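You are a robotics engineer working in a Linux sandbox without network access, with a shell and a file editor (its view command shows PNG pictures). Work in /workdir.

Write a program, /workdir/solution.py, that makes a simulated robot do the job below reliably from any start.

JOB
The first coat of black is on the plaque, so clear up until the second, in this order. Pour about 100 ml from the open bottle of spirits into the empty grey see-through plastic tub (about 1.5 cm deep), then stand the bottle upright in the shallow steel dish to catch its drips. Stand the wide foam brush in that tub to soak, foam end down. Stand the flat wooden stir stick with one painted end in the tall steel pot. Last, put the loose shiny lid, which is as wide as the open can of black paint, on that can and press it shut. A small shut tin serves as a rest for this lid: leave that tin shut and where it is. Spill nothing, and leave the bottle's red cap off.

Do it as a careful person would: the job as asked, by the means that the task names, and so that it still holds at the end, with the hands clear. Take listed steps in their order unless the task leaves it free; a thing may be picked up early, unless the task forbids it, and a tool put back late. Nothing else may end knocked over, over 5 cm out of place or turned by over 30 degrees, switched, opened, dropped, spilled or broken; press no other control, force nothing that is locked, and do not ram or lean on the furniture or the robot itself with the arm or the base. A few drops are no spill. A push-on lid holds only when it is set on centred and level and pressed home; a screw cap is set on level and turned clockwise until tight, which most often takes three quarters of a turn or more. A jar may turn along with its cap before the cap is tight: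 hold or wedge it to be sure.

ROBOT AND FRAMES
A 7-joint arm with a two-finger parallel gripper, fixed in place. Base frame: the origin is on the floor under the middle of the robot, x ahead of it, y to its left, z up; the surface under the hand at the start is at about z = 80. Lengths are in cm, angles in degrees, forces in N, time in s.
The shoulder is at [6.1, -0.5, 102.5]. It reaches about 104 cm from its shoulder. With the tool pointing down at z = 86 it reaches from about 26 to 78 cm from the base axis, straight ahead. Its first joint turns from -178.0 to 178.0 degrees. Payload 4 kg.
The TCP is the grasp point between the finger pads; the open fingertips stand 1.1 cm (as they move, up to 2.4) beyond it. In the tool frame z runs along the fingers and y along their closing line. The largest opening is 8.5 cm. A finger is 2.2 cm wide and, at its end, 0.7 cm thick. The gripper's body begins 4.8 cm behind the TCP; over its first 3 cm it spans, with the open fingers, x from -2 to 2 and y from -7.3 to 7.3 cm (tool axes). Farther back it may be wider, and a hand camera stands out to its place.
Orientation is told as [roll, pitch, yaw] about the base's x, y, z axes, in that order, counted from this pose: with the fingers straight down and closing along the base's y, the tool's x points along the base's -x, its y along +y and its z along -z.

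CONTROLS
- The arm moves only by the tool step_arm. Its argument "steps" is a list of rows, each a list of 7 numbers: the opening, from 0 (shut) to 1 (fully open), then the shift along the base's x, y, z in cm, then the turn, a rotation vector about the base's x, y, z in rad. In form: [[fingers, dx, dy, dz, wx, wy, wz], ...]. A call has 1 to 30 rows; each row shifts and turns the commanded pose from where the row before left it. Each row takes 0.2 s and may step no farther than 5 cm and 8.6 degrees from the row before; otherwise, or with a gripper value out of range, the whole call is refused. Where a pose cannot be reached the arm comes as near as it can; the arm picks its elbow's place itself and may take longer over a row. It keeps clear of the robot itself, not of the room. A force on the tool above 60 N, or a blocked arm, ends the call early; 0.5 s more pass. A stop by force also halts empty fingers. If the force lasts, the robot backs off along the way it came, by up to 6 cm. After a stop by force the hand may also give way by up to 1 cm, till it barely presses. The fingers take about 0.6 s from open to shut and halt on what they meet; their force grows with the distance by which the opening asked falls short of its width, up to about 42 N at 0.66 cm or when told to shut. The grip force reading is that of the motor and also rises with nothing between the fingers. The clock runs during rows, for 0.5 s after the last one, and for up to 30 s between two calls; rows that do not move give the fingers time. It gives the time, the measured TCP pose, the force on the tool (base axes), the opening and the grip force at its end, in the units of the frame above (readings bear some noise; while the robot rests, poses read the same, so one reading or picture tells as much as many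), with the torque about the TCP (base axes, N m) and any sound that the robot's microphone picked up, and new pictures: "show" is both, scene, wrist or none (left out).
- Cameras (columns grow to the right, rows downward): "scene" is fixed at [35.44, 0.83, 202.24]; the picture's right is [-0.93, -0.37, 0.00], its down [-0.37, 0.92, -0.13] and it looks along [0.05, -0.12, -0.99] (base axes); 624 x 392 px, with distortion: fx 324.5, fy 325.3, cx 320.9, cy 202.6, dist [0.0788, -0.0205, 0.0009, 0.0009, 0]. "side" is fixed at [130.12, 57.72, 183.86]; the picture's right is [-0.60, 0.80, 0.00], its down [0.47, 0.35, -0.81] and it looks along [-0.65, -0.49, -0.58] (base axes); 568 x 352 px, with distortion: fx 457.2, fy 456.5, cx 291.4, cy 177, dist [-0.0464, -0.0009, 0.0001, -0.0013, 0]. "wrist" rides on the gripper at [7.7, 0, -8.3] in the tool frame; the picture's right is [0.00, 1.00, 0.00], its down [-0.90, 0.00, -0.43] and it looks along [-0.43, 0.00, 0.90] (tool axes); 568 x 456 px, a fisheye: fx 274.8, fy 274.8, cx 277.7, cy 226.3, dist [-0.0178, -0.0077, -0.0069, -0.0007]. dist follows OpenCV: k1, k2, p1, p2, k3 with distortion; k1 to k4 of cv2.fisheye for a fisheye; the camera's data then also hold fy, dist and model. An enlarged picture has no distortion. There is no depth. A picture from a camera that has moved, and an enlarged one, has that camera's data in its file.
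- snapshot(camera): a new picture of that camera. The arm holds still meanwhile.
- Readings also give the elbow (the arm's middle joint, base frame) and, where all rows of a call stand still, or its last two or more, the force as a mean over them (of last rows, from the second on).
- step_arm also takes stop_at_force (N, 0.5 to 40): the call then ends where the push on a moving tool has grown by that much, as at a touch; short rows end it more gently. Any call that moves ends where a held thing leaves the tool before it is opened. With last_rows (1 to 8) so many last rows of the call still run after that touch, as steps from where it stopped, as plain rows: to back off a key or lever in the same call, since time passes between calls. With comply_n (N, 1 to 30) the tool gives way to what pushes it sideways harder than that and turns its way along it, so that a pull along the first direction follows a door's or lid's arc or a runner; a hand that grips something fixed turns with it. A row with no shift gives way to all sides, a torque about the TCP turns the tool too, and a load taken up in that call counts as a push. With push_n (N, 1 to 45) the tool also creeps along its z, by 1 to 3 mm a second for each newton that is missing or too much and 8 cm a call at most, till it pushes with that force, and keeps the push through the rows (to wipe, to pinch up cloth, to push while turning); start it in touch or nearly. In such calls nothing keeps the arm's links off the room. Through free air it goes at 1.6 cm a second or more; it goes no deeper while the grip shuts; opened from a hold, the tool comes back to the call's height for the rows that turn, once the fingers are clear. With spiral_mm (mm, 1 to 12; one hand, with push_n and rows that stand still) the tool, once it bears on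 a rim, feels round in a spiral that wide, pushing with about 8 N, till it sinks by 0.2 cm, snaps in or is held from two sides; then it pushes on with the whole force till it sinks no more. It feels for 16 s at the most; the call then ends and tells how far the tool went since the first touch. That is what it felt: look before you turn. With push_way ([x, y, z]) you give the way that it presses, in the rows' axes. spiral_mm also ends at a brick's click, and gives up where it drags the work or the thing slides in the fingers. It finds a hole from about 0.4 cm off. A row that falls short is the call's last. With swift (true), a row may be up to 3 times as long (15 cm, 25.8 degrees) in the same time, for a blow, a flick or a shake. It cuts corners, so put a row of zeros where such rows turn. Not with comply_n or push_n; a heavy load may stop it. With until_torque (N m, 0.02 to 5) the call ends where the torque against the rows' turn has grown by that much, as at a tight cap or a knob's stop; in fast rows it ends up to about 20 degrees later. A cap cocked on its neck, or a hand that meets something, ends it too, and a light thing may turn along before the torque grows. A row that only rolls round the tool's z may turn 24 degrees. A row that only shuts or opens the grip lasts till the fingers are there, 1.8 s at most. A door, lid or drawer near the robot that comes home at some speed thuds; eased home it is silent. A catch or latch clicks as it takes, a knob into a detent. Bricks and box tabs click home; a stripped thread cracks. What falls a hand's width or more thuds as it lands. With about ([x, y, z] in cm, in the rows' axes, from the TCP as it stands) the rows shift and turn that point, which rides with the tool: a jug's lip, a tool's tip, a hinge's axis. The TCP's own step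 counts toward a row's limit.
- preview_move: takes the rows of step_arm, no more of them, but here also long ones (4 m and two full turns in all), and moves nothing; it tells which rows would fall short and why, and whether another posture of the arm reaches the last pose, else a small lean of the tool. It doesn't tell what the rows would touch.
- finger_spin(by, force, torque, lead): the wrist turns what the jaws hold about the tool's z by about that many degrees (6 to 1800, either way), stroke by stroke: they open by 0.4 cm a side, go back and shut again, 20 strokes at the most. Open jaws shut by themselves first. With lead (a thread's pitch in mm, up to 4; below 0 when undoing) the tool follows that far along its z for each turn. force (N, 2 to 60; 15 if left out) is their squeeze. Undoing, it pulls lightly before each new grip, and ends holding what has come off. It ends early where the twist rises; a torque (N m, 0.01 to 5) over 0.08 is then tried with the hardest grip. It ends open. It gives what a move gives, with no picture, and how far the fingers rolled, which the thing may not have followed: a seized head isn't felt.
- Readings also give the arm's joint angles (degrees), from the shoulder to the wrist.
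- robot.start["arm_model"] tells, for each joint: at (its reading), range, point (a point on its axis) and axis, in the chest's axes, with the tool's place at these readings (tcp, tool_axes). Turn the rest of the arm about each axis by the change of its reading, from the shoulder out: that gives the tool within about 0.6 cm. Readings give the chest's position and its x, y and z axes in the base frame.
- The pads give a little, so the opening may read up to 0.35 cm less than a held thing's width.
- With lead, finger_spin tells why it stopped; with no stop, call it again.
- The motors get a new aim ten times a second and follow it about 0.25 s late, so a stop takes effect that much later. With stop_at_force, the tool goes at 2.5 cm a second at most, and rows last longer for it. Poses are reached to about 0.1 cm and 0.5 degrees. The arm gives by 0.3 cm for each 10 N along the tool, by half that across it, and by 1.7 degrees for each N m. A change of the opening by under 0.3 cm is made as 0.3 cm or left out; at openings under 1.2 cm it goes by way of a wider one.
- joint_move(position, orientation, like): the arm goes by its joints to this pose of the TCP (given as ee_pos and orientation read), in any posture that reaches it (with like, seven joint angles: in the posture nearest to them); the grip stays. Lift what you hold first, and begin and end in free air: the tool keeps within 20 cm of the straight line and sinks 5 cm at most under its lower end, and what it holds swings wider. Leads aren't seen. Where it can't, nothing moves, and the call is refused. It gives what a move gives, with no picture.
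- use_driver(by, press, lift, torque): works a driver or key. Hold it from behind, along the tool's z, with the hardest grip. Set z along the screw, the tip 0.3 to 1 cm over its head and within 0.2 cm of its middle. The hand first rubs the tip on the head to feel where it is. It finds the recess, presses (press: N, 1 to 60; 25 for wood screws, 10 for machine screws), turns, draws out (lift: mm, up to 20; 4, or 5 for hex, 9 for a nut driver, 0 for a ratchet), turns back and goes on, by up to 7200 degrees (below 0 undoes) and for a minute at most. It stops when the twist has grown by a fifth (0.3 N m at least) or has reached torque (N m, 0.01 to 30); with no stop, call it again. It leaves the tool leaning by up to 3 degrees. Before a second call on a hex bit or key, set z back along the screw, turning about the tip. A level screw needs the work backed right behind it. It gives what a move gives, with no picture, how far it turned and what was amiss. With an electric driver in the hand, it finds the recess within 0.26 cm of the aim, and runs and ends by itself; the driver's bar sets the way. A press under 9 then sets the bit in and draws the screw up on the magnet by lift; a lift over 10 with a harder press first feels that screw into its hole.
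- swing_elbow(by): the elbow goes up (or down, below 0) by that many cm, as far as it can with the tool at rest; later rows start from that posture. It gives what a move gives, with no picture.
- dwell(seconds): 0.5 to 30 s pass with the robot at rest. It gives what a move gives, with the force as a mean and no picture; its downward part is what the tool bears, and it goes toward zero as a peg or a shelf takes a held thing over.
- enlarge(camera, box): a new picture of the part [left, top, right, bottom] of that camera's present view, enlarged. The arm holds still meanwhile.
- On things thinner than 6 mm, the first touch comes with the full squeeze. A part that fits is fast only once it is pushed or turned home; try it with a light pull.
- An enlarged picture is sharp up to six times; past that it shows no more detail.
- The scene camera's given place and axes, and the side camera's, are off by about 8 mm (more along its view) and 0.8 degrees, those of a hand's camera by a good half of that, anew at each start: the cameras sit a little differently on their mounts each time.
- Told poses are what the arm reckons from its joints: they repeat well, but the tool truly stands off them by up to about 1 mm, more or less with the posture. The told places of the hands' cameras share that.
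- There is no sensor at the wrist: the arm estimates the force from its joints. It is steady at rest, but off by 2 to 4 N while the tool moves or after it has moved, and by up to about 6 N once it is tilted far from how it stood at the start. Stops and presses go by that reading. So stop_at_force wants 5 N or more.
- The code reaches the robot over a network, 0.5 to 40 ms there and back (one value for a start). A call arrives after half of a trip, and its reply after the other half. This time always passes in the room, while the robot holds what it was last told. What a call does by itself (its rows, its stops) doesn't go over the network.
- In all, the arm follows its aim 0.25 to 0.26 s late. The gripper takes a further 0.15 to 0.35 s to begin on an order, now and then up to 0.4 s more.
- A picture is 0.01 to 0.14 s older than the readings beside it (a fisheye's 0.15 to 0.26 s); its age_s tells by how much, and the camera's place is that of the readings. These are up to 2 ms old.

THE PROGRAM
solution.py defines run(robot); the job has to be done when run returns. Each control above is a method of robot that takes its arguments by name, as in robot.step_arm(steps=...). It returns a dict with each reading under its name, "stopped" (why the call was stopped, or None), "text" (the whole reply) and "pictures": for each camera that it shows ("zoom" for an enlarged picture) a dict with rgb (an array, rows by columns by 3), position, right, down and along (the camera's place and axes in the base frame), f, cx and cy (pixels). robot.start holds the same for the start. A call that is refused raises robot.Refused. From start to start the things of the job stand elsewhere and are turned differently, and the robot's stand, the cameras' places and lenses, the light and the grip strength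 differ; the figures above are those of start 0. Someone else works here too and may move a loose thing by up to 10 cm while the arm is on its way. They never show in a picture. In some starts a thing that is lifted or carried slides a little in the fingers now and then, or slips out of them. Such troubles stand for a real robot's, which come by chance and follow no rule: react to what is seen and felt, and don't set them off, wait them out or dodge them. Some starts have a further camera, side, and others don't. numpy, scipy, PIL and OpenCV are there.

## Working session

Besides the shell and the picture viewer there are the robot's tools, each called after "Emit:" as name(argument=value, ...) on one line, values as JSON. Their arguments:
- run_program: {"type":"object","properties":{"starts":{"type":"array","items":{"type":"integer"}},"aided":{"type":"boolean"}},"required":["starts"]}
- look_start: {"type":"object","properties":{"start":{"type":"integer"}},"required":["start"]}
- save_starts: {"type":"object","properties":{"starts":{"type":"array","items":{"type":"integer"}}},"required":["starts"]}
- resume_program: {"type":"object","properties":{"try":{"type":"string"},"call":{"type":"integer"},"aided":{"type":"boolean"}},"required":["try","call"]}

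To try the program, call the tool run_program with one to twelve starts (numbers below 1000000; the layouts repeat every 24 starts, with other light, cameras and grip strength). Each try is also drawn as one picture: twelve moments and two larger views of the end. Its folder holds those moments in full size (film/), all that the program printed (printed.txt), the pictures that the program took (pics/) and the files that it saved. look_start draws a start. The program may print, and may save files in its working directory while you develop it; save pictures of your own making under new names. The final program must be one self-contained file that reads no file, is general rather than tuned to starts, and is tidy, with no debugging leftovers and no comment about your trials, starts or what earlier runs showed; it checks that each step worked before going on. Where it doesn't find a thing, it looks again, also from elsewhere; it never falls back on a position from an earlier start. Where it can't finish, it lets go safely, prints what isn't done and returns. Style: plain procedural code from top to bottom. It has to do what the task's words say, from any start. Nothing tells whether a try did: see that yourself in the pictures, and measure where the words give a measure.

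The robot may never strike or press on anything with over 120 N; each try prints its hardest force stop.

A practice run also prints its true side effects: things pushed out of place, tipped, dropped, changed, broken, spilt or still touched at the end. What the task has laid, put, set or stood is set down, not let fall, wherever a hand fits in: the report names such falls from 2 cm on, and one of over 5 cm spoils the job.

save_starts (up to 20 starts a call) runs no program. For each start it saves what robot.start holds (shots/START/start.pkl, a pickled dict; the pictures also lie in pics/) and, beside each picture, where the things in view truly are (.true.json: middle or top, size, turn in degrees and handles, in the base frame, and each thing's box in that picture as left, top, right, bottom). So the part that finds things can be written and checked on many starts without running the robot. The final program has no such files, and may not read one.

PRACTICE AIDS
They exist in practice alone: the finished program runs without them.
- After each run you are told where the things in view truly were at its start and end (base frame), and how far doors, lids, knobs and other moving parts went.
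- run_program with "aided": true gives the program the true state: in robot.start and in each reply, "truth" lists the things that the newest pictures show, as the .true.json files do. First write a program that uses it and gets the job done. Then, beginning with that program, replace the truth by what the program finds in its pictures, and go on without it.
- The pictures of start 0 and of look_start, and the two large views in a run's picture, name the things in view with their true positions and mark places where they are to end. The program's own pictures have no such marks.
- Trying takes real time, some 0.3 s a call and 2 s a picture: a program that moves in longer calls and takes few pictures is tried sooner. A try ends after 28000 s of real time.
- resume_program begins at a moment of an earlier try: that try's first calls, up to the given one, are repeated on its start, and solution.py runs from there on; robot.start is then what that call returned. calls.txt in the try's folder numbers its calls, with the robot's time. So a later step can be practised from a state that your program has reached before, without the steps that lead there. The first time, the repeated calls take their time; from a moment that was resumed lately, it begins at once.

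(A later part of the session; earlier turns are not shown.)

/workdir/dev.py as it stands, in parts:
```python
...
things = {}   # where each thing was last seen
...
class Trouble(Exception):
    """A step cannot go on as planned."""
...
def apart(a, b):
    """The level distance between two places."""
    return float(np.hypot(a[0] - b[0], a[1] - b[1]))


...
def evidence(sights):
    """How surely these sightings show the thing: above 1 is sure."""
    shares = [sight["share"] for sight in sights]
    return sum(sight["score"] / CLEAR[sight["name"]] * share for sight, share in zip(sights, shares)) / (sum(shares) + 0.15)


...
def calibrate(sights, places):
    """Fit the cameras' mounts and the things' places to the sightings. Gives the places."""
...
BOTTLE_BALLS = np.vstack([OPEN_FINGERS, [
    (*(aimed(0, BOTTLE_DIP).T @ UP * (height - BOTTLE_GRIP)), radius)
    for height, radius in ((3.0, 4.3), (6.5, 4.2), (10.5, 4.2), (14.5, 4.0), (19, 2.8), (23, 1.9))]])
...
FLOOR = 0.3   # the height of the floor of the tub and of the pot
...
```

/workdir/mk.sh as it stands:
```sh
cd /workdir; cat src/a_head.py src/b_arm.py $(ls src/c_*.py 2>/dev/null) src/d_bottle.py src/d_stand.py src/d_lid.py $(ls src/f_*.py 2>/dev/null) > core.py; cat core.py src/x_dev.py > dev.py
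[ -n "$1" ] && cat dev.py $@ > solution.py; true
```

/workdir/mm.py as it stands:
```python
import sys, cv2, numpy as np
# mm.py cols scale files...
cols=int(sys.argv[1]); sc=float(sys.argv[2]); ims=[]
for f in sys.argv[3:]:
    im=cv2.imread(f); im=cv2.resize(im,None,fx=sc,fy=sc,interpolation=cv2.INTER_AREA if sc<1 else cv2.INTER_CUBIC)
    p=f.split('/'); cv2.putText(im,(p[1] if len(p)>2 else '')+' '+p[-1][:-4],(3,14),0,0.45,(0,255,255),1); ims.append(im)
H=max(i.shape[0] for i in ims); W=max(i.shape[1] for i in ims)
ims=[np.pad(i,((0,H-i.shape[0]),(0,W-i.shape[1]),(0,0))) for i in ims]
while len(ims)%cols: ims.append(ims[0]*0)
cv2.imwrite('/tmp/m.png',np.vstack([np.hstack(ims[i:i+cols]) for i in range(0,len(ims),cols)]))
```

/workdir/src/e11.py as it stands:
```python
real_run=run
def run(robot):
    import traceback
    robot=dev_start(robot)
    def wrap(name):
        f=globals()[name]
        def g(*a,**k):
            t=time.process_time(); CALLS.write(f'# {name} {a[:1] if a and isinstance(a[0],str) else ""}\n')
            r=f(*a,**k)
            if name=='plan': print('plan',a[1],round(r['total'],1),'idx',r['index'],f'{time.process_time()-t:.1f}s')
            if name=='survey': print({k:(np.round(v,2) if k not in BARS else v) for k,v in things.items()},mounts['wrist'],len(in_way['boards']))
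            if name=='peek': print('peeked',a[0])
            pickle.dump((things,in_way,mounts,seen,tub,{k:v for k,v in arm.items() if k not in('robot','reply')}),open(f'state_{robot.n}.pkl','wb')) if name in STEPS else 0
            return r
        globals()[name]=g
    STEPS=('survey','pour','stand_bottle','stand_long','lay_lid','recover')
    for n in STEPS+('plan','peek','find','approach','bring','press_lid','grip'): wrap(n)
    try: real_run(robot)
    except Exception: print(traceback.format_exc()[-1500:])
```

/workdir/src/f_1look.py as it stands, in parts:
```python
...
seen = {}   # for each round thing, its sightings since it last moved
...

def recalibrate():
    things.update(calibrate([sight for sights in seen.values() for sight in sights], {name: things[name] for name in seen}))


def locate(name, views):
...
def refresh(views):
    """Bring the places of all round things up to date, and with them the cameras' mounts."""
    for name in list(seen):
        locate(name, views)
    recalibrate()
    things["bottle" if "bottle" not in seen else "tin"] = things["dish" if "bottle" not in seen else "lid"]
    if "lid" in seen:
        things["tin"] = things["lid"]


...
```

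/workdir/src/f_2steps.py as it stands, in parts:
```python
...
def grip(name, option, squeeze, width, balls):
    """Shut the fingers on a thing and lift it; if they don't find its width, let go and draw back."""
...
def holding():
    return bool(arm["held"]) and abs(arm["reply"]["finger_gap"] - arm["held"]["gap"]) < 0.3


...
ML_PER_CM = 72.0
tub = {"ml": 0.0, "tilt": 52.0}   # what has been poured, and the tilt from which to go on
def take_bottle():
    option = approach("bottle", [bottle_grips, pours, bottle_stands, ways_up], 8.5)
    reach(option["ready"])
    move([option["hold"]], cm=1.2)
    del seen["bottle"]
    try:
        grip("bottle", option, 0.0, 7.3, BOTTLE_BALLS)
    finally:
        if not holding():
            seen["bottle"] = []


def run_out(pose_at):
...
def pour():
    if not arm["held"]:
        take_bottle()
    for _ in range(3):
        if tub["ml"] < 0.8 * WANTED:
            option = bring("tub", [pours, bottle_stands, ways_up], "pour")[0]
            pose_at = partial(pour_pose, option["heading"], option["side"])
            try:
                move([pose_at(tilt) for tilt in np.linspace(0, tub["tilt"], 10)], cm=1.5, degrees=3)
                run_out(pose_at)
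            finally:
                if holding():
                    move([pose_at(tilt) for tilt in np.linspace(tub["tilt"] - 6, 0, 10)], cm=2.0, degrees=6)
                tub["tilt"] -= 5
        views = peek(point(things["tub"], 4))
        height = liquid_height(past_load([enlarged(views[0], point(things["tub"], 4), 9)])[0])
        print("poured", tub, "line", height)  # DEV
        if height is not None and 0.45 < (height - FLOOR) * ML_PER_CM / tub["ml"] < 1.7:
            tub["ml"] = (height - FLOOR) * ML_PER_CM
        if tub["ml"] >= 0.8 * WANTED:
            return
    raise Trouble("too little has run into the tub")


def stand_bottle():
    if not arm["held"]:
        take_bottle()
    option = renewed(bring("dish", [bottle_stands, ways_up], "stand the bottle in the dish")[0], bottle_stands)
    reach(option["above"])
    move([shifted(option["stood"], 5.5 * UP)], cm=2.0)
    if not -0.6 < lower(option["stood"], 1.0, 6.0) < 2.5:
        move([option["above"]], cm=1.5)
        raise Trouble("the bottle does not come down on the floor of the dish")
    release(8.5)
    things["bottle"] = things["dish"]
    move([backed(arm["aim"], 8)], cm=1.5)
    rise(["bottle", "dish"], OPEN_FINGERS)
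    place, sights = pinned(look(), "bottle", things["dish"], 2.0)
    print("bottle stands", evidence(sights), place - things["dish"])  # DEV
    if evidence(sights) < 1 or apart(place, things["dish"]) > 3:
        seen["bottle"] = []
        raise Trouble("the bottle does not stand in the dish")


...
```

```bash
cd /workdir && python - <<'E'
import re
p='src/f_1look.py'; s=open(p).read()
s=s.replace('''    things["bottle" if "bottle" not in seen else "tin"] = things["dish" if "bottle" not in seen else "lid"]
    if "lid" in seen:
''','''    if "bottle" not in seen:
        things["bottle"] = things["dish"]
    if "lid" in seen:
''')
s=s.replace('''def recalibrate():
    things.update(calibrate([sight for sights in seen.values() for sight in sights], {name: things[name] for name in seen}))
''','''def recalibrate():
    places = {name: things[name] for name, sights in seen.items() if sights}
    things.update(calibrate([sight for name in places for sight in seen[name]], places))
''')
open(p,'w').write(s)
p='src/f_2steps.py'; s=open(p).read()
s=s.replace('''    del seen["bottle"]
    try:
        grip("bottle", option, 0.0, 7.3, BOTTLE_BALLS)
    finally:
        if not holding():
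            seen["bottle"] = []
''','''    seen["bottle"] = []
    grip("bottle", option, 0.0, 7.3, BOTTLE_BALLS)
''')
s=s.replace('''    if evidence(sights) < 1 or apart(place, things["dish"]) > 3:
        seen["bottle"] = []
        raise Trouble("the bottle does not stand in the dish")
''','''    if evidence(sights) < 1 or apart(place, things["dish"]) > 3:
        raise Trouble("the bottle does not stand in the dish")
    del seen["bottle"]
''')
s=s.replace('''0.45 < (height - FLOOR) * ML_PER_CM / tub["ml"] < 1.7:''','''0.45 * tub["ml"] < (height - FLOOR) * ML_PER_CM < 1.7 * tub["ml"]:''')
open(p,'w').write(s)
E
sh mk.sh src/e11.py; python -c "import solution"
```

```text
(no output)
```

Emit:
run_program(starts=[48,50,51,52])

```text
start 48: the program ran to its end; ended at 208 s after 153 calls; force stops 0; side effects: none; picture: runs/019_start48/film.png
truly, at the start (base frame, cm): spirits bottle middle [59.1, 28.1, 92.1], turned -37.0 degrees; rinsing tub middle [55.2, 4.0, 84.7], turned 128.0 degrees; dish top [30.5, 14.7, 80.4], turned -19.0 degrees; wide foam brush middle [61.3, -28.2, 80.8], turned -114.0 degrees; stir stick middle [46.0, -2.0, 80.2], turned -90.0 degrees; brush pot middle [27.5, -49.2, 85.2], turned -129.0 degrees; black enamel can middle [80.4, -13.8, 85.4], turned -111.0 degrees; steel parts dish middle [30.5, 14.7, 82.0], turned -19.0 degrees; black enamel can lid middle [38.0, -25.0, 87.9], turned -90.0 degrees; lid middle [50.0, 30.0, 81.1], turned -90.0 degrees; small enamel tin middle [38.0, -25.0, 83.5], turned -90.0 degrees
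truly, at the end (base frame, cm): spirits bottle middle [59.2, 28.2, 92.1], turned -36.0 degrees; rinsing tub middle [55.2, 4.0, 84.7], turned 128.0 degrees; dish top [30.5, 14.7, 80.4], turned -19.0 degrees; wide foam brush middle [61.3, -28.2, 80.8], turned -114.0 degrees; stir stick middle [46.0, -2.0, 80.2], turned -90.0 degrees; brush pot middle [27.5, -49.2, 85.2], turned -129.0 degrees; black enamel can middle [80.4, -13.8, 85.4], turned -111.0 degrees; lid middle [50.0, 30.0, 81.1], turned -90.0 degrees; steel parts dish middle [30.5, 14.7, 82.0], turned -19.0 degrees; dust rag middle [80.2, 23.3, 80.3], its own corners [[65.9, 36.0, 80.3], [67.3, 10.0, 80.4], [93.6, 11.2, 80.3], [92.1, 37.1, 80.4]], 100% lying open

start 50: the program ran to its end; ended at 156 s after 99 calls; force stops 0; side effects: none; picture: runs/019_start50/film.png
truly, at the start (base frame, cm): spirits bottle middle [60.4, 52.6, 92.1], turned 118.0 degrees; rinsing tub middle [64.1, 17.1, 84.7], turned -16.0 degrees; dish top [33.5, 36.2, 80.4], turned -177.0 degrees; wide foam brush middle [53.0, -0.4, 80.8], turned 57.0 degrees; stir stick middle [48.0, 28.6, 80.2], turned 79.0 degrees; brush pot middle [31.8, -12.4, 85.2], turned -108.0 degrees; black enamel can middle [85.1, 6.7, 85.4], turned -48.0 degrees; black enamel can lid middle [38.0, 5.0, 87.9], turned -90.0 degrees; turntable tray middle [58.4, -33.9, 85.1], turned to -0.0 degrees (shut 0.0, open 360.0); small enamel tin middle [38.0, 5.0, 83.5], turned -90.0 degrees; wide foam brush head middle [57.6, 6.5, 81.1]
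truly, at the end (base frame, cm): spirits bottle middle [60.5, 52.5, 92.1], turned 118.0 degrees; rinsing tub middle [64.1, 17.1, 84.7], turned -16.0 degrees; dish top [33.5, 36.2, 80.4], turned -177.0 degrees; wide foam brush middle [53.0, -0.4, 80.8], turned 57.0 degrees; stir stick middle [48.0, 28.6, 80.2], turned 79.0 degrees; brush pot middle [31.8, -12.4, 85.2], turned -108.0 degrees; black enamel can middle [85.1, 6.7, 85.4], turned -48.0 degrees; lid middle [50.0, 60.0, 81.1], turned -90.0 degrees; steel parts dish middle [33.5, 36.2, 82.0], turned -177.0 degrees; dust rag middle [80.2, 53.3, 80.3], its own corners [[65.9, 66.0, 80.3], [67.3, 40.0, 80.4], [93.6, 41.2, 80.3], [92.2, 67.1, 80.4]], 100% lying open
truly, parts that move: turntable tray turns from 0 (shut) to 360 (open) degrees: -0 at the start, -0 to -0 on the way, -0 at the end

start 51: the program ran to its end; ended at 197 s after 147 calls; force stops 0; side effects: none; picture: runs/019_start51/film.png
truly, at the start (base frame, cm): spirits bottle middle [67.9, -15.7, 92.1], turned -141.0 degrees; rinsing tub middle [61.2, -27.3, 84.7], turned 145.0 degrees; dish top [49.8, 3.4, 80.4], turned -31.0 degrees; wide foam brush middle [42.7, -41.5, 80.8], turned 4.0 degrees; stir stick middle [52.3, -19.8, 80.2], turned -135.0 degrees; brush pot middle [7.8, -33.9, 85.2], turned -28.0 degrees; black enamel can middle [63.3, -55.6, 85.4], turned -50.0 degrees; black enamel can lid middle [30.4, -30.4, 87.9], turned -135.0 degrees; small enamel tin middle [30.4, -30.4, 83.5], turned -135.0 degrees
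truly, at the end (base frame, cm): spirits bottle middle [67.9, -15.7, 92.1], turned -141.0 degrees; rinsing tub middle [61.2, -27.3, 84.7], turned 145.0 degrees; dish top [49.8, 3.4, 80.4], turned -31.0 degrees; wide foam brush middle [42.7, -41.5, 80.8], turned 4.0 degrees; stir stick middle [52.3, -19.8, 80.2], turned -135.0 degrees; brush pot middle [7.8, -33.9, 85.2], turned -28.0 degrees; black enamel can middle [63.3, -55.6, 85.4], turned -50.0 degrees; lid middle [77.8, 0.0, 81.1], turned -135.0 degrees; steel parts dish middle [49.8, 3.4, 82.0], turned -31.0 degrees; dust rag middle [94.4, -26.0, 80.3], its own corners [[93.3, -6.9, 80.3], [75.9, -26.3, 80.4], [95.3, -44.1, 80.3], [112.6, -24.7, 80.4]], 100% lying open; wide foam brush head middle [51.1, -41.0, 81.1]; black enamel can lid middle [30.4, -30.4, 87.9], turned -135.0 degrees

start 52: the program ran to its end; ended at 146 s after 92 calls; force stops 0; side effects: spirits broken; picture: runs/019_start52/film.png
truly, at the start (base frame, cm): spirits bottle middle [77.7, -8.4, 92.1], turned 46.0 degrees; rinsing tub middle [60.3, -27.4, 84.7], turned 48.0 degrees; dish top [52.5, 12.8, 80.4], turned 60.0 degrees; wide foam brush middle [42.3, -36.1, 80.8], turned 22.0 degrees; stir stick middle [53.7, -10.6, 80.2], turned -136.0 degrees; brush pot middle [1.3, -39.6, 85.2], turned -170.0 degrees; black enamel can middle [58.7, -48.1, 85.4], turned -13.0 degrees; black enamel can lid middle [26.9, -26.9, 87.9], turned -135.0 degrees; small enamel tin middle [26.9, -26.9, 83.5], turned -135.0 degrees; wide foam brush head middle [50.1, -33.0, 81.1]
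truly, at the end (base frame, cm): spirits bottle middle [78.3, -8.2, 92.1], turned 51.0 degrees; rinsing tub middle [60.3, -27.4, 84.7], turned 48.0 degrees; dish top [52.5, 12.8, 80.4], turned 60.0 degrees; wide foam brush middle [42.3, -36.1, 80.8], turned 22.0 degrees; stir stick middle [53.7, -10.6, 80.2], turned -136.0 degrees; brush pot middle [1.3, -39.6, 85.2], turned -170.0 degrees; black enamel can middle [58.7, -48.1, 85.4], turned -13.0 degrees; lid middle [74.2, 3.5, 81.1], turned -135.0 degrees
```

```bash
cd /workdir/runs; for s in 48 50 51 52; do echo == $s; cut -c1-260 019_start$s/out.txt | grep -v '^  pour' | head -40; done
```

```text
== 48
{'dish': array([30.56, 14.85]), 'bottle': array([59.26, 28.25]), 'can': array([ 80.56, -13.74]), 'pot': array([ 27.57, -49.2 ]), 'tub': array([55.27,  4.1 ]), 'lid': array([ 38.1 , -25.02]), 'cap': array([50.5, 29.9]), 'tin': array([ 38.1 , -25.02]), 'brush': 
done find the things 25.0
plan take the bottle 7.3 idx 3 2.7s
plan pour 5.9 idx 15 1.0s
Trying to pour the spirits into the tub: no way to look from nearby.
Trying to pour the spirits into the tub: no way to look from nearby.
Trying to pour the spirits into the tub: no way to look from nearby.
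plan put it back 1.3 idx 0 0.1s
plan rise 0.1 idx 2 0.0s
Not done: pour the spirits into the tub; stand the bottle in the dish; stand the brush in the tub; stand the stick in the pot; shut the can.
== 50
{'dish': array([33.54, 36.27]), 'bottle': array([60.46, 52.7 ]), 'can': array([85.22,  6.75]), 'pot': array([ 31.87, -12.31]), 'tub': array([64.17, 17.13]), 'lid': array([38.07,  4.99]), 'cap': array([50.5, 59. ]), 'tin': array([38.07,  4.99]), 'brush': {'midd
done find the things 27.2
plan take the bottle 4.1 idx 5 2.5s
plan pour 3.1 idx 28 1.0s
Trying to pour the spirits into the tub: no way to look from nearby.
Trying to pour the spirits into the tub: no way to look from nearby.
Trying to pour the spirits into the tub: no way to look from nearby.
plan put it back 1.6 idx 0 0.0s
plan rise 0.1 idx 2 0.0s
Not done: pour the spirits into the tub; stand the bottle in the dish; stand the brush in the tub; stand the stick in the pot; shut the can.
== 51
{'dish': array([49.84,  3.46]), 'bottle': array([ 68.04, -15.72]), 'can': array([ 63.33, -55.59]), 'pot': array([  7.9 , -33.94]), 'tub': array([ 61.27, -27.31]), 'lid': array([ 30.49, -30.48]), 'cap': array([77.8,  0.5]), 'tin': array([ 30.49, -30.48]), 'brus
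done find the things 26.2
plan take the bottle 4.0 idx 3 2.5s
plan pour 2.5 idx 16 1.0s
Trying to pour the spirits into the tub: no way to look from nearby.
Trying to pour the spirits into the tub: no way to look from nearby.
Trying to pour the spirits into the tub: no way to look from nearby.
plan put it back 0.9 idx 0 0.0s
plan rise 0.1 idx 2 0.0s
Not done: pour the spirits into the tub; stand the bottle in the dish; stand the brush in the tub; stand the stick in the pot; shut the can.
== 52
{'dish': array([52.57, 12.91]), 'bottle': array([77.83, -8.31]), 'can': array([ 58.87, -48.05]), 'pot': array([  1.46, -39.69]), 'tub': array([ 60.37, -27.39]), 'lid': array([ 27.02, -26.92]), 'cap': array([73.6,  3.2]), 'tin': array([ 27.02, -26.92]), 'brush'
done find the things 24.4
plan take the bottle 3.2 idx 6 2.5s
Trying to pour the spirits into the tub: the fingers missed the bottle.
plan rise 0.2 idx 2 0.0s
plan take the bottle 2.6 idx 6 1.7s
Trying to pour the spirits into the tub: the fingers missed the bottle.
plan rise 0.2 idx 2 0.0s
plan take the bottle 2.6 idx 6 2.0s
Trying to pour the spirits into the tub: the fingers missed the bottle.
plan rise 0.2 idx 2 0.0s
plan rise 0.3 idx 2 0.0s
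Not done: pour the spirits into the tub; stand the bottle in the dish; stand the brush in the tub; stand the stick in the pot; shut the can.
```

```bash
cd /workdir/runs; grep -v dwell 019_start52/spy.txt | cut -c1-260 | sed -n 14,60p; cat 019_start52/printed.txt; grep '^  pour' 019_start50/out.txt | awk 'NR%2==0' | tr '\n' ' '
```

```text
26 joint_move t=63.3 p=[67.09, -19.52, 117.75] o=[-22.3, 62.0, 137.2] F=[-0.3, 1.8, 1.0] gap=8.51 g=0.0 q=[-14, 10, 4, 104, -25, 2, 13]  
27 joint_move t=66.2 p=[67.85, -4.27, 113.76] o=[-1.1, 77.8, 157.5] F=[1.2, 0.8, 0.6] gap=8.51 g=0.1 q=[13, 17, 3, 119, -50, -43, 32]  
28 joint_move t=67.8 p=[67.86, -4.34, 103.75] o=[0.1, 78.3, 158.7] F=[0.4, 0.9, 1.6] gap=8.51 g=0.1 q=[12, 31, 1, 125, -38, -58, 14]  
33 step_arm t=73.1 p=[67.89, -4.44, 93.81] o=[0.0, 78.2, 158.6] F=[1.8, 1.6, 1.7] gap=8.51 g=0.1 q=[12, 47, 1, 127, -33, -72, 3]  
38 step_arm t=75.6 p=[67.87, -4.44, 93.8] o=[0.2, 78.1, 158.7] F=[1.8, 1.9, 2.0] gap=8.51 g=0.0 q=[12, 47, 1, 127, -33, -72, 3]  
39 step_arm t=76.3 p=[67.87, -4.45, 93.8] o=[0.2, 78.1, 158.7] F=[1.8, 1.9, 2.1] gap=8.51 g=0.1 q=[12, 47, 1, 127, -33, -72, 3]  
40 step_arm t=78.8 p=[77.91, -8.44, 89.49] o=[0.3, 78.1, 158.3] F=[0.7, 1.5, 1.5] gap=8.51 g=0.0 q=[6, 56, 4, 108, -28, -62, 5]  
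# grip ('bottle',)
41 step_arm t=81.3 p=[77.84, -8.4, 89.57] o=[0.4, 78.1, 158.6] F=[1.07, 2.39, 3.28] gap=6.37 g=36.9 q=[6, 56, 3, 108, -28, -62, 6]  {'heard': 'crack'}
42 step_arm t=83.0 p=[77.84, -8.42, 89.49] o=[-0.1, 78.0, 158.1] F=[1.56, 2.14, 2.03] gap=8.51 g=0.0 q=[6, 56, 3, 108, -28, -62, 6]  
43 step_arm t=85.1 p=[67.93, -4.33, 93.82] o=[-0.3, 78.0, 158.0] F=[0.7, 2.5, 2.0] gap=8.51 g=0.1 q=[12, 46, 1, 126, -34, -71, 3]  
# recover 
# plan 
45 step_arm t=88.3 p=[67.93, -4.35, 107.86] o=[-0.2, 78.0, 158.1] F=[1.7, 1.1, 0.9] gap=8.51 g=0.2 q=[13, 24, 2, 123, -42, -51, 21]  
# pour 
# approach ('bottle',)
# find ('bottle',)
# plan 
50 step_arm t=94.9 p=[67.92, -4.39, 107.79] o=[0.0, 78.0, 158.2] F=[1.84, 1.12, 0.66] gap=8.51 g=0.1 q=[13, 25, 2, 123, -42, -51, 21]  
51 joint_move t=96.0 p=[67.98, -4.3, 103.77] o=[0.1, 78.0, 158.3] F=[1.5, 1.6, 1.0] gap=8.51 g=0.1 q=[13, 30, 2, 125, -39, -57, 15]  
56 step_arm t=101.0 p=[68.04, -4.36, 93.74] o=[0.0, 78.0, 158.2] F=[2.1, 2.3, 2.3] gap=8.51 g=0.1 q=[12, 47, 0, 126, -34, -72, 4]  
61 step_arm t=103.4 p=[68.05, -4.36, 93.79] o=[0.0, 78.0, 158.2] F=[2.1, 2.3, 2.2] gap=8.51 g=0.0 q=[12, 46, 0, 126, -34, -72, 4]  
62 step_arm t=104.1 p=[68.02, -4.32, 93.77] o=[0.0, 78.0, 158.7] F=[1.4, 1.7, 2.1] gap=8.51 g=0.0 q=[11, 46, 0, 126, -33, -72, 4]  
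63 step_arm t=106.7 p=[78.02, -8.31, 89.44] o=[0.1, 78.0, 158.8] F=[0.2, 1.8, 1.2] gap=8.51 g=0.0 q=[6, 56, 4, 107, -27, -62, 5]  
# grip ('bottle',)
64 step_arm t=108.6 p=[78.0, -8.32, 89.55] o=[-0.1, 78.0, 158.5] F=[-0.02, 1.47, 1.22] gap=6.16 g=39.6 q=[6, 56, 4, 108, -27, -62, 5]  
65 step_arm t=110.5 p=[78.0, -8.32, 89.55] o=[-0.2, 78.0, 158.5] F=[0.25, 1.4, 0.74] gap=8.51 g=0.0 q=[6, 56, 4, 108, -27, -62, 5]  
66 step_arm t=112.6 p=[67.97, -4.34, 93.87] o=[-0.3, 77.9, 158.5] F=[0.8, 1.1, 1.7] gap=8.51 g=0.1 q=[11, 46, 1, 126, -33, -72, 4]  
# recover 
# plan 
68 step_arm t=115.7 p=[68.02, -4.38, 107.85] o=[-0.2, 78.0, 158.5] F=[1.0, 2.3, 1.9] gap=8.51 g=0.0 q=[13, 24, 3, 123, -41, -51, 20]  
# pour 
# approach ('bottle',)
# find ('bottle',)
# plan 
73 step_arm t=122.7 p=[68.02, -4.38, 107.84] o=[-0.1, 78.0, 158.6] F=[0.8, 2.2, 1.84] gap=8.51 g=0.0 q=[13, 24, 3, 123, -41, -51, 20]  
74 joint_move t=123.9 p=[68.26, -4.24, 103.71] o=[-0.2, 78.0, 158.5] F=[1.5, 1.6, 1.9] gap=8.51 g=0.0 q=[13, 31, 3, 124, -38, -57, 14]  
79 step_arm t=129.1 p=[68.21, -4.23, 93.79] o=[-0.2, 78.0, 158.5] F=[0.2, 2.3, 2.3] gap=8.51 g=0.0 q=[12, 47, 1, 126, -33, -71, 4]  
84 step_arm t=131.5 p=[68.21, -4.23, 93.79] o=[-0.1, 78.0, 158.6] F=[0.2, 2.3, 2.6] gap=8.51 g=0.0 q=[12, 46, 1, 126, -33, -71, 4]  
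85 step_arm t=132.2 p=[68.28, -4.17, 93.78] o=[-0.1, 78.0, 158.6] F=[0.5, 2.5, 2.4] gap=8.51 g=0.1 q=[12, 47, 1, 126, -34, -71, 4]  
86 step_arm t=134.7 p=[78.27, -8.12, 89.45] o=[0.3, 78.0, 158.9] F=[1.2, 3.0, 1.6] gap=8.51 g=0.1 q=[6, 56, 3, 107, -28, -62, 6]  
# grip ('bottle',)
87 step_arm t=136.6 p=[78.25, -8.13, 89.55] o=[0.0, 78.1, 158.4] F=[0.54, 1.97, 2.32] gap=6.0 g=40.0 q=[6, 56, 3, 107, -28, -62, 6]  
88 step_arm t=138.4 p=[78.31, -8.09, 89.45] o=[0.0, 78.1, 158.4] F=[0.28, 1.53, 1.83] gap=8.51 g=0.0 q=[6, 56, 3, 107, -28, -62, 6]  
89 step_arm t=140.5 p=[68.31, -4.16, 93.81] o=[-0.2, 78.1, 158.3] F=[1.4, 2.0, 2.3] gap=8.51 g=0.0 q=[12, 47, 1, 126, -34, -71, 4]  
# recover 
# plan 
  pour 52.0 [ 101.2 -132.6   -1.6   -0.7    0. ]   pour 55.0 [106.  144.3   0.7   1.1   0. ]   pour 58.0 [111.  -59.8   1.7  10.9   0. ]   pour 61.0 [115.8  76.7  -0.4   6.5   0. ]   pour 64.0 [120.8  41.6   0.4  -0.5   0. ]   pour 67.0 [125.6 -57.2  11.4  11.4  57.9]   pour 69.0 [ 130.4 -132.6    7.9   22.9   69.3] 
```

View /workdir/runs/019_start52/film.png

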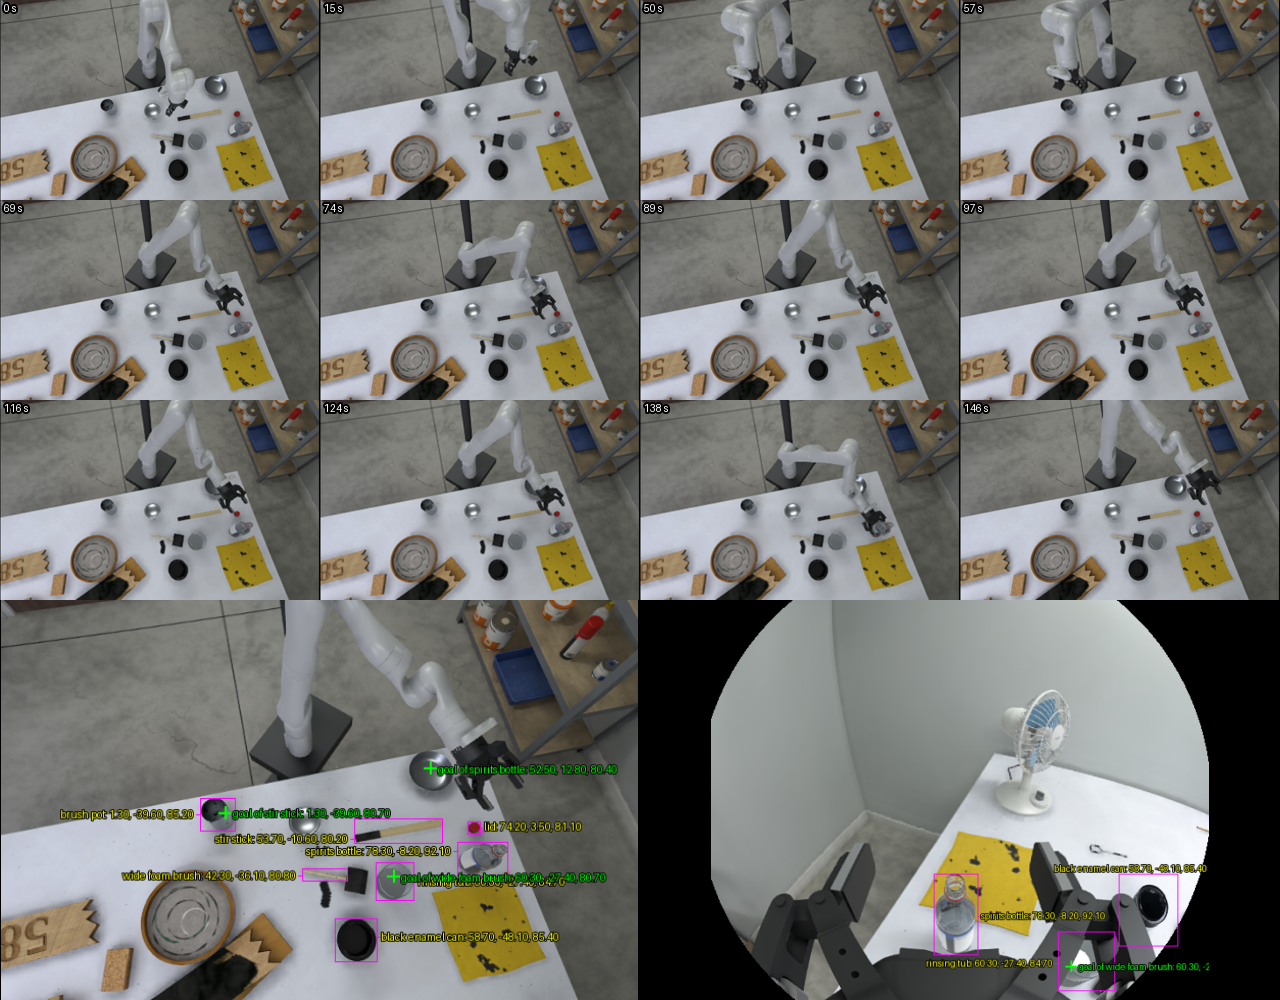

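```bash
cd /workdir/runs; for s in 48 50 51; do echo == $s; grep -A3 "^# grip" 019_start$s/spy.txt | cut -c1-200;  grep '^  pour' 019_start$s/out.txt | sed 's/  pour//' | tr -s ' ' | tr '\n' ' '; echo; done; grep -n "gap=7" 007_start24/spy.txt | head -3 | cut -c1-200; grep -h "gap=[67]\." 007_start24/spy.txt | awk '{print $(NF-8),$(NF-7)}' | head -3
```

```text
== 48
# grip ('bottle',)
42 step_arm t=85.0 p=[59.25, 28.11, 89.56] o=[-0.8, 78.2, 146.8] F=[-1.52, -0.86, 1.43] gap=6.93 g=30.2 q=[60, 60, 4, 90, -98, -78, 30]  
43 step_arm t=87.0 p=[59.3, 28.11, 101.99] o=[-1.2, 77.9, 146.5] F=[-0.6, -1.8, -3.9] gap=6.89 g=30.1 q=[60, 47, 3, 90, -100, -80, 44]  
# bring ('tub',)
 52.0 [102.2 92.3 -3.2 -1.2 0. ]  52.0 [103.2 92.3 -2.2 -1.2 0. ]  55.0 [106.8 131.3 -1.3 -3. 0. ]  55.0 [107.8 131.3 -1. -3. 0. ]  58.0 [111.6 118.3 -1.9 -2.5 0. ]  58.0 [112.6 113.1 0.1 -2.4 0. ]  61.0 [116.2 256.1 -6.5 -5.4 0. ]  61.0 [117.2 254.8 -3.5 -5.4 0. ]  64.0 [121. 110.5 -0.7 -3.5 0. ]  64.0 [122. 110.5 -0.4 -3.5 0. ]  67.0 [125.6 215.8 -0.6 -0.9 0. ]  67.0 [126.6 213.2 0.4 -0.5 0. ]  70.0 [130.4 230.1 2. 5.9 0. ]  70.0 [131.4 227.5 2.2 8.1 0. ]  73.0 [135. 236.6 2. 14.1 0. ]  73.0 [136. 234. 2.1 16.1 0. ]  76.0 [139.8 159.9 3.2 17.3 0. ]  76.0 [140.8 162.5 1.6 18.8 0. ]  79.0 [144.4 336.7 -1.3 4.9 0. ]  79.0 [145.4 341.9 -2.2 4.9 0. ]  81.0 [149.2 282.1 1.9 3.7 0. ]  81.0 [150.2 284.7 0.6 4.3 0. ]  83.0 [153.8 231.4 -0.6 2. 0. ]  83.0 [155. 232.7 -0.8 2. 0. ]  85.0 [158.6 308.1 -2.6 -2.7 0. ]  85.0 [159.6 309.4 -2.5 -2.7 0. ]  87.0 [163.4 469.3 -3.9 -5.7 0. ]  87.0 [164.4 465.4 -1.7 -5.7 0. ]  89.0 [168. 443.3 0.6 0.4 0. ]  89.0 [169. 443.3 0.3 0.7 0. ]  91.0 [172.8 310.7 11.1 32.4 0. ]  91.0 [173.8 300.3 10.9 10.9 32.4]  91.0 [174.8 292.5 10. 10. 43.3]  91.0 [175.8 292.5 6.2 6.2 53.3]  91.0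 [176.8 289.9 3.1 3.1 59.6]  93.0 [180.4 295.1 5.2 17.5 62.7]  93.0 [181.4 289.9 5.5 5.5 80.2]  93.0 [182.4 276.9 8.3 8.3 85.6] 
== 50
# grip ('bottle',)
42 step_arm t=84.9 p=[60.6, 52.54, 89.54] o=[-0.1, 77.9, -165.8] F=[3.83, 3.91, 3.02] gap=6.84 g=33.8 q=[63, 60, 4, 91, -56, -57, 22]  
43 step_arm t=86.9 p=[60.61, 52.55, 102.01] o=[-0.5, 77.8, -166.3] F=[3.2, 3.3, -1.2] gap=6.84 g=33.2 q=[64, 46, 5, 91, -65, -50, 37]  
# bring ('tub',)
 52.0 [ 100. -133.9 -1.9 -0.7 0. ]  52.0 [ 101.2 -132.6 -1.6 -0.7 0. ]  55.0 [105. 144.3 0.7 0.4 0. ]  55.0 [106. 144.3 0.7 1.1 0. ]  58.0 [110. -59.8 2.5 9.3 0. ]  58.0 [111. -59.8 1.7 10.9 0. ]  61.0 [114.8 75.4 0. 6.5 0. ]  61.0 [115.8 76.7 -0.4 6.5 0. ]  64.0 [119.6 44.2 -0.6 -0.9 0. ]  64.0 [120.8 41.6 0.4 -0.5 0. ]  67.0 [124.6 -58.5 19.5 57.9 0. ]  67.0 [125.6 -57.2 11.4 11.4 57.9]  67.0 [126.6 -58.5 -0.9 0. 69.3]  69.0 [ 130.4 -132.6 7.9 22.9 69.3] 
== 51
# grip ('bottle',)
44 step_arm t=87.2 p=[67.89, -15.71, 89.49] o=[0.4, 78.3, 105.9] F=[-1.31, -1.88, 1.89] gap=7.08 g=24.6 q=[16, 63, 3, 82, -97, -78, 36]  
45 step_arm t=89.1 p=[67.92, -15.75, 101.97] o=[0.6, 78.1, 106.1] F=[-0.1, -1.2, -1.1] gap=7.08 g=24.3 q=[15, 50, 3, 82, -99, -79, 49]  
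# bring ('tub',)
 52.0 [100.6 100.1 -1.3 -0.5 0. ]  52.0 [101.6 98.8 -0.3 -0.5 0. ]  55.0 [105.4 24.7 -0. -0.2 0. ]  55.0 [106.4 26. -0.5 -0.2 0. ]  58.0 [110. 3.9 0.7 1.4 0. ]  58.0 [111. 2.6 0.5 1.9 0. ]  61.0 [114.8 96.2 -1.3 0.9 0. ]  61.0 [115.8 94.9 -0.5 0.9 0. ]  64.0 [119.6 189.8 -1.3 -1.5 0. ]  64.0 [120.6 192.4 -1.8 -1.5 0. ]  67.0 [124.4 102.7 -0. -1.5 0. ]  67.0 [125.4 102.7 0. -1.5 0. ]  70.0 [129.2 248.3 -0. -0. 0. ]  70.0 [130.2 248.3 -0. -0. 0. ]  73.0 [134. 130. 0.6 1.8 0. ]  73.0 [135. 127.4 1.1 2.9 0. ]  76.0 [138.6 55.9 1.9 9.4 0. ]  76.0 [139.6 58.5 0.8 10.2 0. ]  79.0 [143.4 29.9 -0.7 2.5 0. ]  79.0 [144.4 29.9 -0.4 2.5 0. ]  81.0 [148.2 183.3 2.6 7.1 0. ]  81.0 [149.2 182. 2.1 9.4 0. ]  83.0 [153. 232.7 -2.6 6. 0. ]  83.0 [154. 234. -1.8 6. 0. ]  85.0 [157.8 202.8 -1.2 -2.6 0. ]  85.0 [158.8 204.1 -1.4 -2.6 0. ]  87.0 [162.6 201.5 3.7 9.7 0. ]  87.0 [163.6 198.9 3.1 3.1 9.7]  89.0 [167.2 224.9 10.4 32.3 12.8]  89.0 [168.2 219.7 8.8 8.8 45.1]  89.0 [169.2 214.5 6.8 6.8 53.9]  89.0 [170.4 210.6 4.7 5.1 60.7]  91.0 [174. 143. 11.7 37.3 65.8] 
5:11 step_arm t=24.1 p=[59.05, 28.18, 89.45] o=[-0.2, 78.1, 147.8] F=[-0.34, 1.81, -2.37] gap=7.12 g=20.6 q=[60, 60, 3, 90, -97, -78, 30]  
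6:13 step_arm t=26.5 p=[59.12, 28.19, 101.9] o=[-0.4, 78.0, 147.6] F=[0.9, 0.9, -6.6] gap=7.12 g=20.5 q=[59, 47, 2, 90, -99, -80, 44]  
7:14 dwell t=29.1 p=[59.13, 28.19, 101.92] o=[-0.3, 78.1, 147.8] F=[0.9, 1.28, -6.49] gap=7.12 g=21.3 q=[59, 47, 2, 90, -99, -80, 44]  
gap=7.12 g=20.6
gap=7.12 g=20.5
gap=7.12 g=21.3
```

```bash
cd /workdir/runs; sed -n '/^# bring/,$p' 019_start50/spy.txt | cut -c1-170 | head -70
```

```text
# bring ('tub',)
# plan 
44 step_arm t=91.2 p=[60.77, 28.48, 102.03] o=[-0.8, 77.7, -164.4] F=[4.5, 5.8, 0.1] gap=6.84 g=32.9 q=[41, 32, 5, 129, -23, -59, 5]  
45 dwell t=92.2 p=[60.78, 28.51, 102.0] o=[-0.7, 77.7, -164.3] F=[4.5, 5.84, 0.2] gap=6.84 g=33.8 q=[41, 32, 5, 129, -23, -59, 5]  
49 step_arm t=97.3 p=[60.05, 30.95, 95.64] o=[-80.8, 37.0, 121.3] F=[3.6, 4.4, 1.2] gap=6.84 g=33.6 q=[25, 48, -12, 131, -8, -82, -44]  
50 dwell t=98.3 p=[60.06, 30.95, 95.71] o=[-80.8, 37.1, 121.3] F=[3.61, 4.68, 1.06] gap=6.84 g=34.2 q=[25, 48, -12, 131, -8, -82, -44]  
51 dwell t=99.3 p=[60.06, 30.95, 95.7] o=[-80.8, 37.1, 121.3] F=[3.62, 4.66, 1.04] gap=6.84 g=34.0 q=[25, 48, -12, 131, -8, -82, -44]  
52 dwell t=100.3 p=[60.06, 30.95, 95.7] o=[-80.8, 37.1, 121.3] F=[3.6, 4.66, 1.03] gap=6.84 g=33.7 q=[25, 48, -12, 131, -8, -82, -44]  
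53 dwell t=101.4 p=[60.06, 30.95, 95.7] o=[-80.8, 37.1, 121.3] F=[3.62, 4.67, 1.02] gap=6.84 g=33.6 q=[25, 48, -12, 131, -8, -82, -44]  
54 step_arm t=102.1 p=[60.01, 31.09, 95.12] o=[-81.6, 34.1, 120.9] F=[2.9, 3.7, -1.6] gap=6.84 g=33.7 q=[24, 50, -12, 131, -7, -84, -46]  
55 dwell t=103.2 p=[60.0, 31.09, 95.17] o=[-81.6, 34.1, 120.9] F=[2.71, 3.26, -1.12] gap=6.84 g=34.0 q=[24, 50, -12, 131, -7, -84, -46]  
56 dwell t=104.2 p=[60.0, 31.09, 95.16] o=[-81.6, 34.1, 120.9] F=[2.72, 3.28, -1.13] gap=6.84 g=33.9 q=[24, 50, -12, 131, -7, -84, -46]  
57 dwell t=105.2 p=[60.0, 31.09, 95.16] o=[-81.6, 34.1, 120.9] F=[2.72, 3.28, -1.11] gap=6.84 g=33.9 q=[24, 50, -12, 131, -7, -84, -46]  
58 dwell t=106.2 p=[60.0, 31.09, 95.16] o=[-81.6, 34.1, 120.9] F=[2.73, 3.27, -1.11] gap=6.84 g=34.0 q=[24, 50, -12, 131, -7, -84, -46]  
59 step_arm t=107.1 p=[59.95, 31.29, 94.66] o=[-82.6, 31.2, 120.3] F=[3.0, 2.5, 0.4] gap=6.84 g=34.2 q=[24, 51, -13, 131, -6, -86, -48]  
60 dwell t=108.1 p=[59.96, 31.29, 94.74] o=[-82.6, 31.2, 120.3] F=[2.98, 2.5, 0.42] gap=6.84 g=33.5 q=[23, 51, -13, 131, -6, -86, -48]  
61 dwell t=109.2 p=[59.96, 31.29, 94.73] o=[-82.6, 31.2, 120.4] F=[2.97, 2.49, 0.45] gap=6.84 g=33.8 q=[23, 51, -13, 131, -6, -86, -48]  
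62 dwell t=110.2 p=[59.96, 31.29, 94.73] o=[-82.6, 31.2, 120.3] F=[2.98, 2.5, 0.46] gap=6.84 g=33.9 q=[23, 51, -13, 131, -6, -86, -48]  
63 dwell t=111.2 p=[59.96, 31.29, 94.73] o=[-82.6, 31.2, 120.4] F=[3.0, 2.51, 0.46] gap=6.84 g=33.5 q=[23, 51, -13, 131, -6, -86, -48]  
64 step_arm t=112.0 p=[59.93, 31.44, 94.31] o=[-83.6, 28.3, 119.8] F=[3.4, 3.6, -0.5] gap=6.84 g=33.9 q=[23, 53, -14, 130, -6, -88, -50]  
65 dwell t=113.0 p=[59.91, 31.46, 94.33] o=[-83.6, 28.4, 119.9] F=[3.44, 3.43, -0.58] gap=6.84 g=33.0 q=[23, 53, -14, 130, -6, -88, -50]  
66 dwell t=114.0 p=[59.91, 31.46, 94.32] o=[-83.5, 28.4, 119.9] F=[3.44, 3.43, -0.58] gap=6.84 g=33.7 q=[23, 53, -14, 130, -6, -88, -50]  
67 dwell t=115.0 p=[59.91, 31.46, 94.32] o=[-83.5, 28.4, 119.9] F=[3.44, 3.43, -0.58] gap=6.84 g=33.6 q=[23, 53, -14, 130, -6, -88, -50]  
68 dwell t=116.1 p=[59.91, 31.46, 94.32] o=[-83.5, 28.4, 119.9] F=[3.47, 3.45, -0.59] gap=6.84 g=34.1 q=[23, 53, -14, 130, -6, -88, -50]  
69 step_arm t=116.8 p=[59.94, 31.57, 93.89] o=[-84.3, 25.3, 119.6] F=[3.7, 3.7, -0.3] gap=6.84 g=33.4 q=[22, 54, -15, 130, -5, -89, -53]  
70 dwell t=117.8 p=[59.94, 31.55, 93.93] o=[-84.2, 25.4, 119.6] F=[3.59, 3.63, -0.33] gap=6.84 g=33.6 q=[22, 54, -15, 130, -5, -89, -53]  
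71 dwell t=118.9 p=[59.94, 31.55, 93.92] o=[-84.2, 25.4, 119.6] F=[3.6, 3.64, -0.34] gap=6.84 g=33.2 q=[22, 54, -15, 130, -5, -89, -53]  
72 dwell t=119.9 p=[59.94, 31.55, 93.92] o=[-84.2, 25.4, 119.6] F=[3.6, 3.62, -0.34] gap=6.84 g=33.9 q=[22, 54, -15, 130, -5, -89, -53]  
73 dwell t=121.0 p=[59.94, 31.55, 93.92] o=[-84.2, 25.4, 119.6] F=[3.61, 3.6, -0.32] gap=6.84 g=34.0 q=[22, 54, -15, 130, -5, -89, -53]  
74 step_arm t=121.7 p=[59.87, 31.76, 93.62] o=[-84.9, 22.7, 119.3] F=[4.3, 3.9, -0.3] gap=6.84 g=33.6 q=[22, 55, -16, 130, -4, -90, -54]  
75 dwell t=122.7 p=[59.85, 31.76, 93.56] o=[-85.2, 22.6, 119.2] F=[4.41, 3.88, 0.14] gap=6.84 g=33.9 q=[22, 56, -16, 130, -4, -91, -55]  
76 dwell t=123.8 p=[59.85, 31.76, 93.57] o=[-85.2, 22.6, 119.2] F=[4.46, 3.42, 0.47] gap=6.84 g=33.8 q=[22, 56, -16, 130, -4, -91, -55]  
77 dwell t=124.8 p=[59.85, 31.76, 93.57] o=[-85.2, 22.6, 119.2] F=[4.46, 3.43, 0.45] gap=6.84 g=34.0 q=[22, 56, -16, 130, -4, -91, -55]  
78 dwell t=125.8 p=[59.85, 31.76, 93.57] o=[-85.2, 22.6, 119.2] F=[4.46, 3.47, 0.44] gap=6.84 g=34.1 q=[22, 56, -16, 130, -4, -91, -55]  
79 dwell t=126.8 p=[59.85, 31.76, 93.57] o=[-85.2, 22.6, 119.2] F=[4.47, 3.48, 0.45] gap=6.84 g=34.3 q=[22, 56, -16, 130, -4, -91, -55]  
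80 step_arm t=127.6 p=[59.79, 31.85, 93.39] o=[-85.7, 20.6, 119.0] F=[4.8, 4.2, 0.5] gap=6.84 g=33.2 q=[21, 56, -16, 130, -4, -92, -56]  
81 dwell t=128.6 p=[59.81, 31.85, 93.32] o=[-85.6, 20.6, 119.0] F=[4.35, 4.16, 0.89] gap=6.84 g=33.8 q=[21, 57, -16, 130, -4, -92, -56]  
82 dwell t=129.6 p=[59.81, 31.85, 93.33] o=[-85.6, 20.6, 119.0] F=[4.24, 4.12, 1.02] gap=6.84 g=33.3 q=[21, 57, -16, 130, -4, -92, -56]  
83 dwell t=130.7 p=[59.81, 31.85, 93.33] o=[-85.6, 20.6, 119.0] F=[4.27, 4.12, 1.02] gap=6.84 g=33.6 q=[21, 57, -16, 130, -4, -92, -56]  
84 step_arm t=135.2 p=[60.81, 28.53, 102.07] o=[-0.9, 78.1, -164.3] F=[2.7, 5.6, -1.0] gap=6.84 g=33.7 q=[41, 32, 4, 129, -23, -60, 5]  
# peek 
85 dwell t=136.2 p=[60.79, 28.56, 101.97] o=[-1.0, 78.1, -164.4] F=[3.06, 4.85, -1.29] gap=6.84 g=33.6 q=[41, 32, 4, 129, -23, -60, 5]  
# plan 
# recover 
87 dwell t=137.3 p=[60.79, 28.56, 101.99] o=[-1.1, 78.1, -164.5] F=[3.06, 4.83, -1.27] gap=6.84 g=33.7 q=[41, 32, 4, 129, -23, -60, 5]  
# pour 
# peek 
88 dwell t=138.4 p=[60.79, 28.56, 101.98] o=[-1.1, 78.1, -164.4] F=[3.05, 4.84, -1.29] gap=6.84 g=33.8 q=[41, 32, 4, 129, -23, -60, 5]  
# plan 
# recover 
90 dwell t=139.5 p=[60.79, 28.56, 101.98] o=[-1.1, 78.1, -164.5] F=[3.02, 4.84, -1.26] gap=6.84 g=33.2 q=[41, 32, 4, 129, -23, -60, 5]  
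# pour 
# peek 
91 dwell t=140.5 p=[60.79, 28.56, 101.98] o=[-1.1, 78.1, -164.4] F=[3.03, 4.82, -1.25] gap=6.84 g=33.6 q=[41, 32, 4, 129, -23, -60, 5]  
# plan 
# recover 
93 dwell t=141.6 p=[60.79, 28.56, 101.99] o=[-1.1, 78.1, -164.5] F=[3.06, 4.85, -1.21] gap=6.84 g=33.6 q=[41, 32, 4, 129, -23, -60, 5]  
# plan 
94 step_arm t=146.0 p=[60.56, 52.49, 94.62] o=[0.9, 77.8, -165.4] F=[3.9, 4.3, -1.1] gap=6.84 g=33.5 q=[65, 54, 6, 92, -61, -53, 27]  
95 step_arm t=149.1 p=[60.64, 52.47, 89.53] o=[0.6, 77.9, -165.7] F=[4.0, 4.5, 2.0] gap=6.84 g=33.3 q=[65, 60, 6, 91, -58, -56, 22] stopped in row 13: the force on the to
96 step_arm t=150.2 p=[60.6, 52.47, 89.52] o=[0.5, 78.1, -165.9] F=[3.6, 4.5, 2.8] gap=6.84 g=33.6 q=[65, 60, 6, 91, -58, -56, 22] stopped in row 3: the force on the tool
97 step_arm t=151.9 p=[60.6, 52.48, 89.53] o=[2.2, 77.8, -164.2] F=[3.19, 3.34, 2.02] gap=8.47 g=0.0 q=[65, 60, 6, 91, -58, -56, 22]  
98 step_arm t=153.4 p=[53.87, 50.9, 91.0] o=[1.6, 77.8, -164.6] F=[6.2, 3.8, 2.5] gap=8.47 g=0.1 q=[70, 56, 5, 101, -61, -61, 20]  
# plan 
99 step_arm t=155.6 p=[53.9, 50.85, 104.97] o=[1.8, 77.7, -164.5] F=[3.9, 5.2, 0.4] gap=8.47 g=0.1 q=[70, 39, 6, 99, -70, -54, 38]  
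```

```bash
cd /workdir; ls runs/019_start50/pics | grep wrist.png | tail -8; python mm.py 2 1 $(ls runs/019_start50/pics/*wrist.png | tail -4 | head -1) $(ls runs/019_start51/pics/*wrist.png | tail -1) $(ls runs/019_start50/pics/*scene.png | tail -1) $(ls runs/019_start51/pics/*scene.png | tail -1)
```

```text
020_wrist.png
026_wrist.png
038_wrist.png
044_wrist.png
056_wrist.png
102_wrist.png
106_wrist.png
109_wrist.png
```

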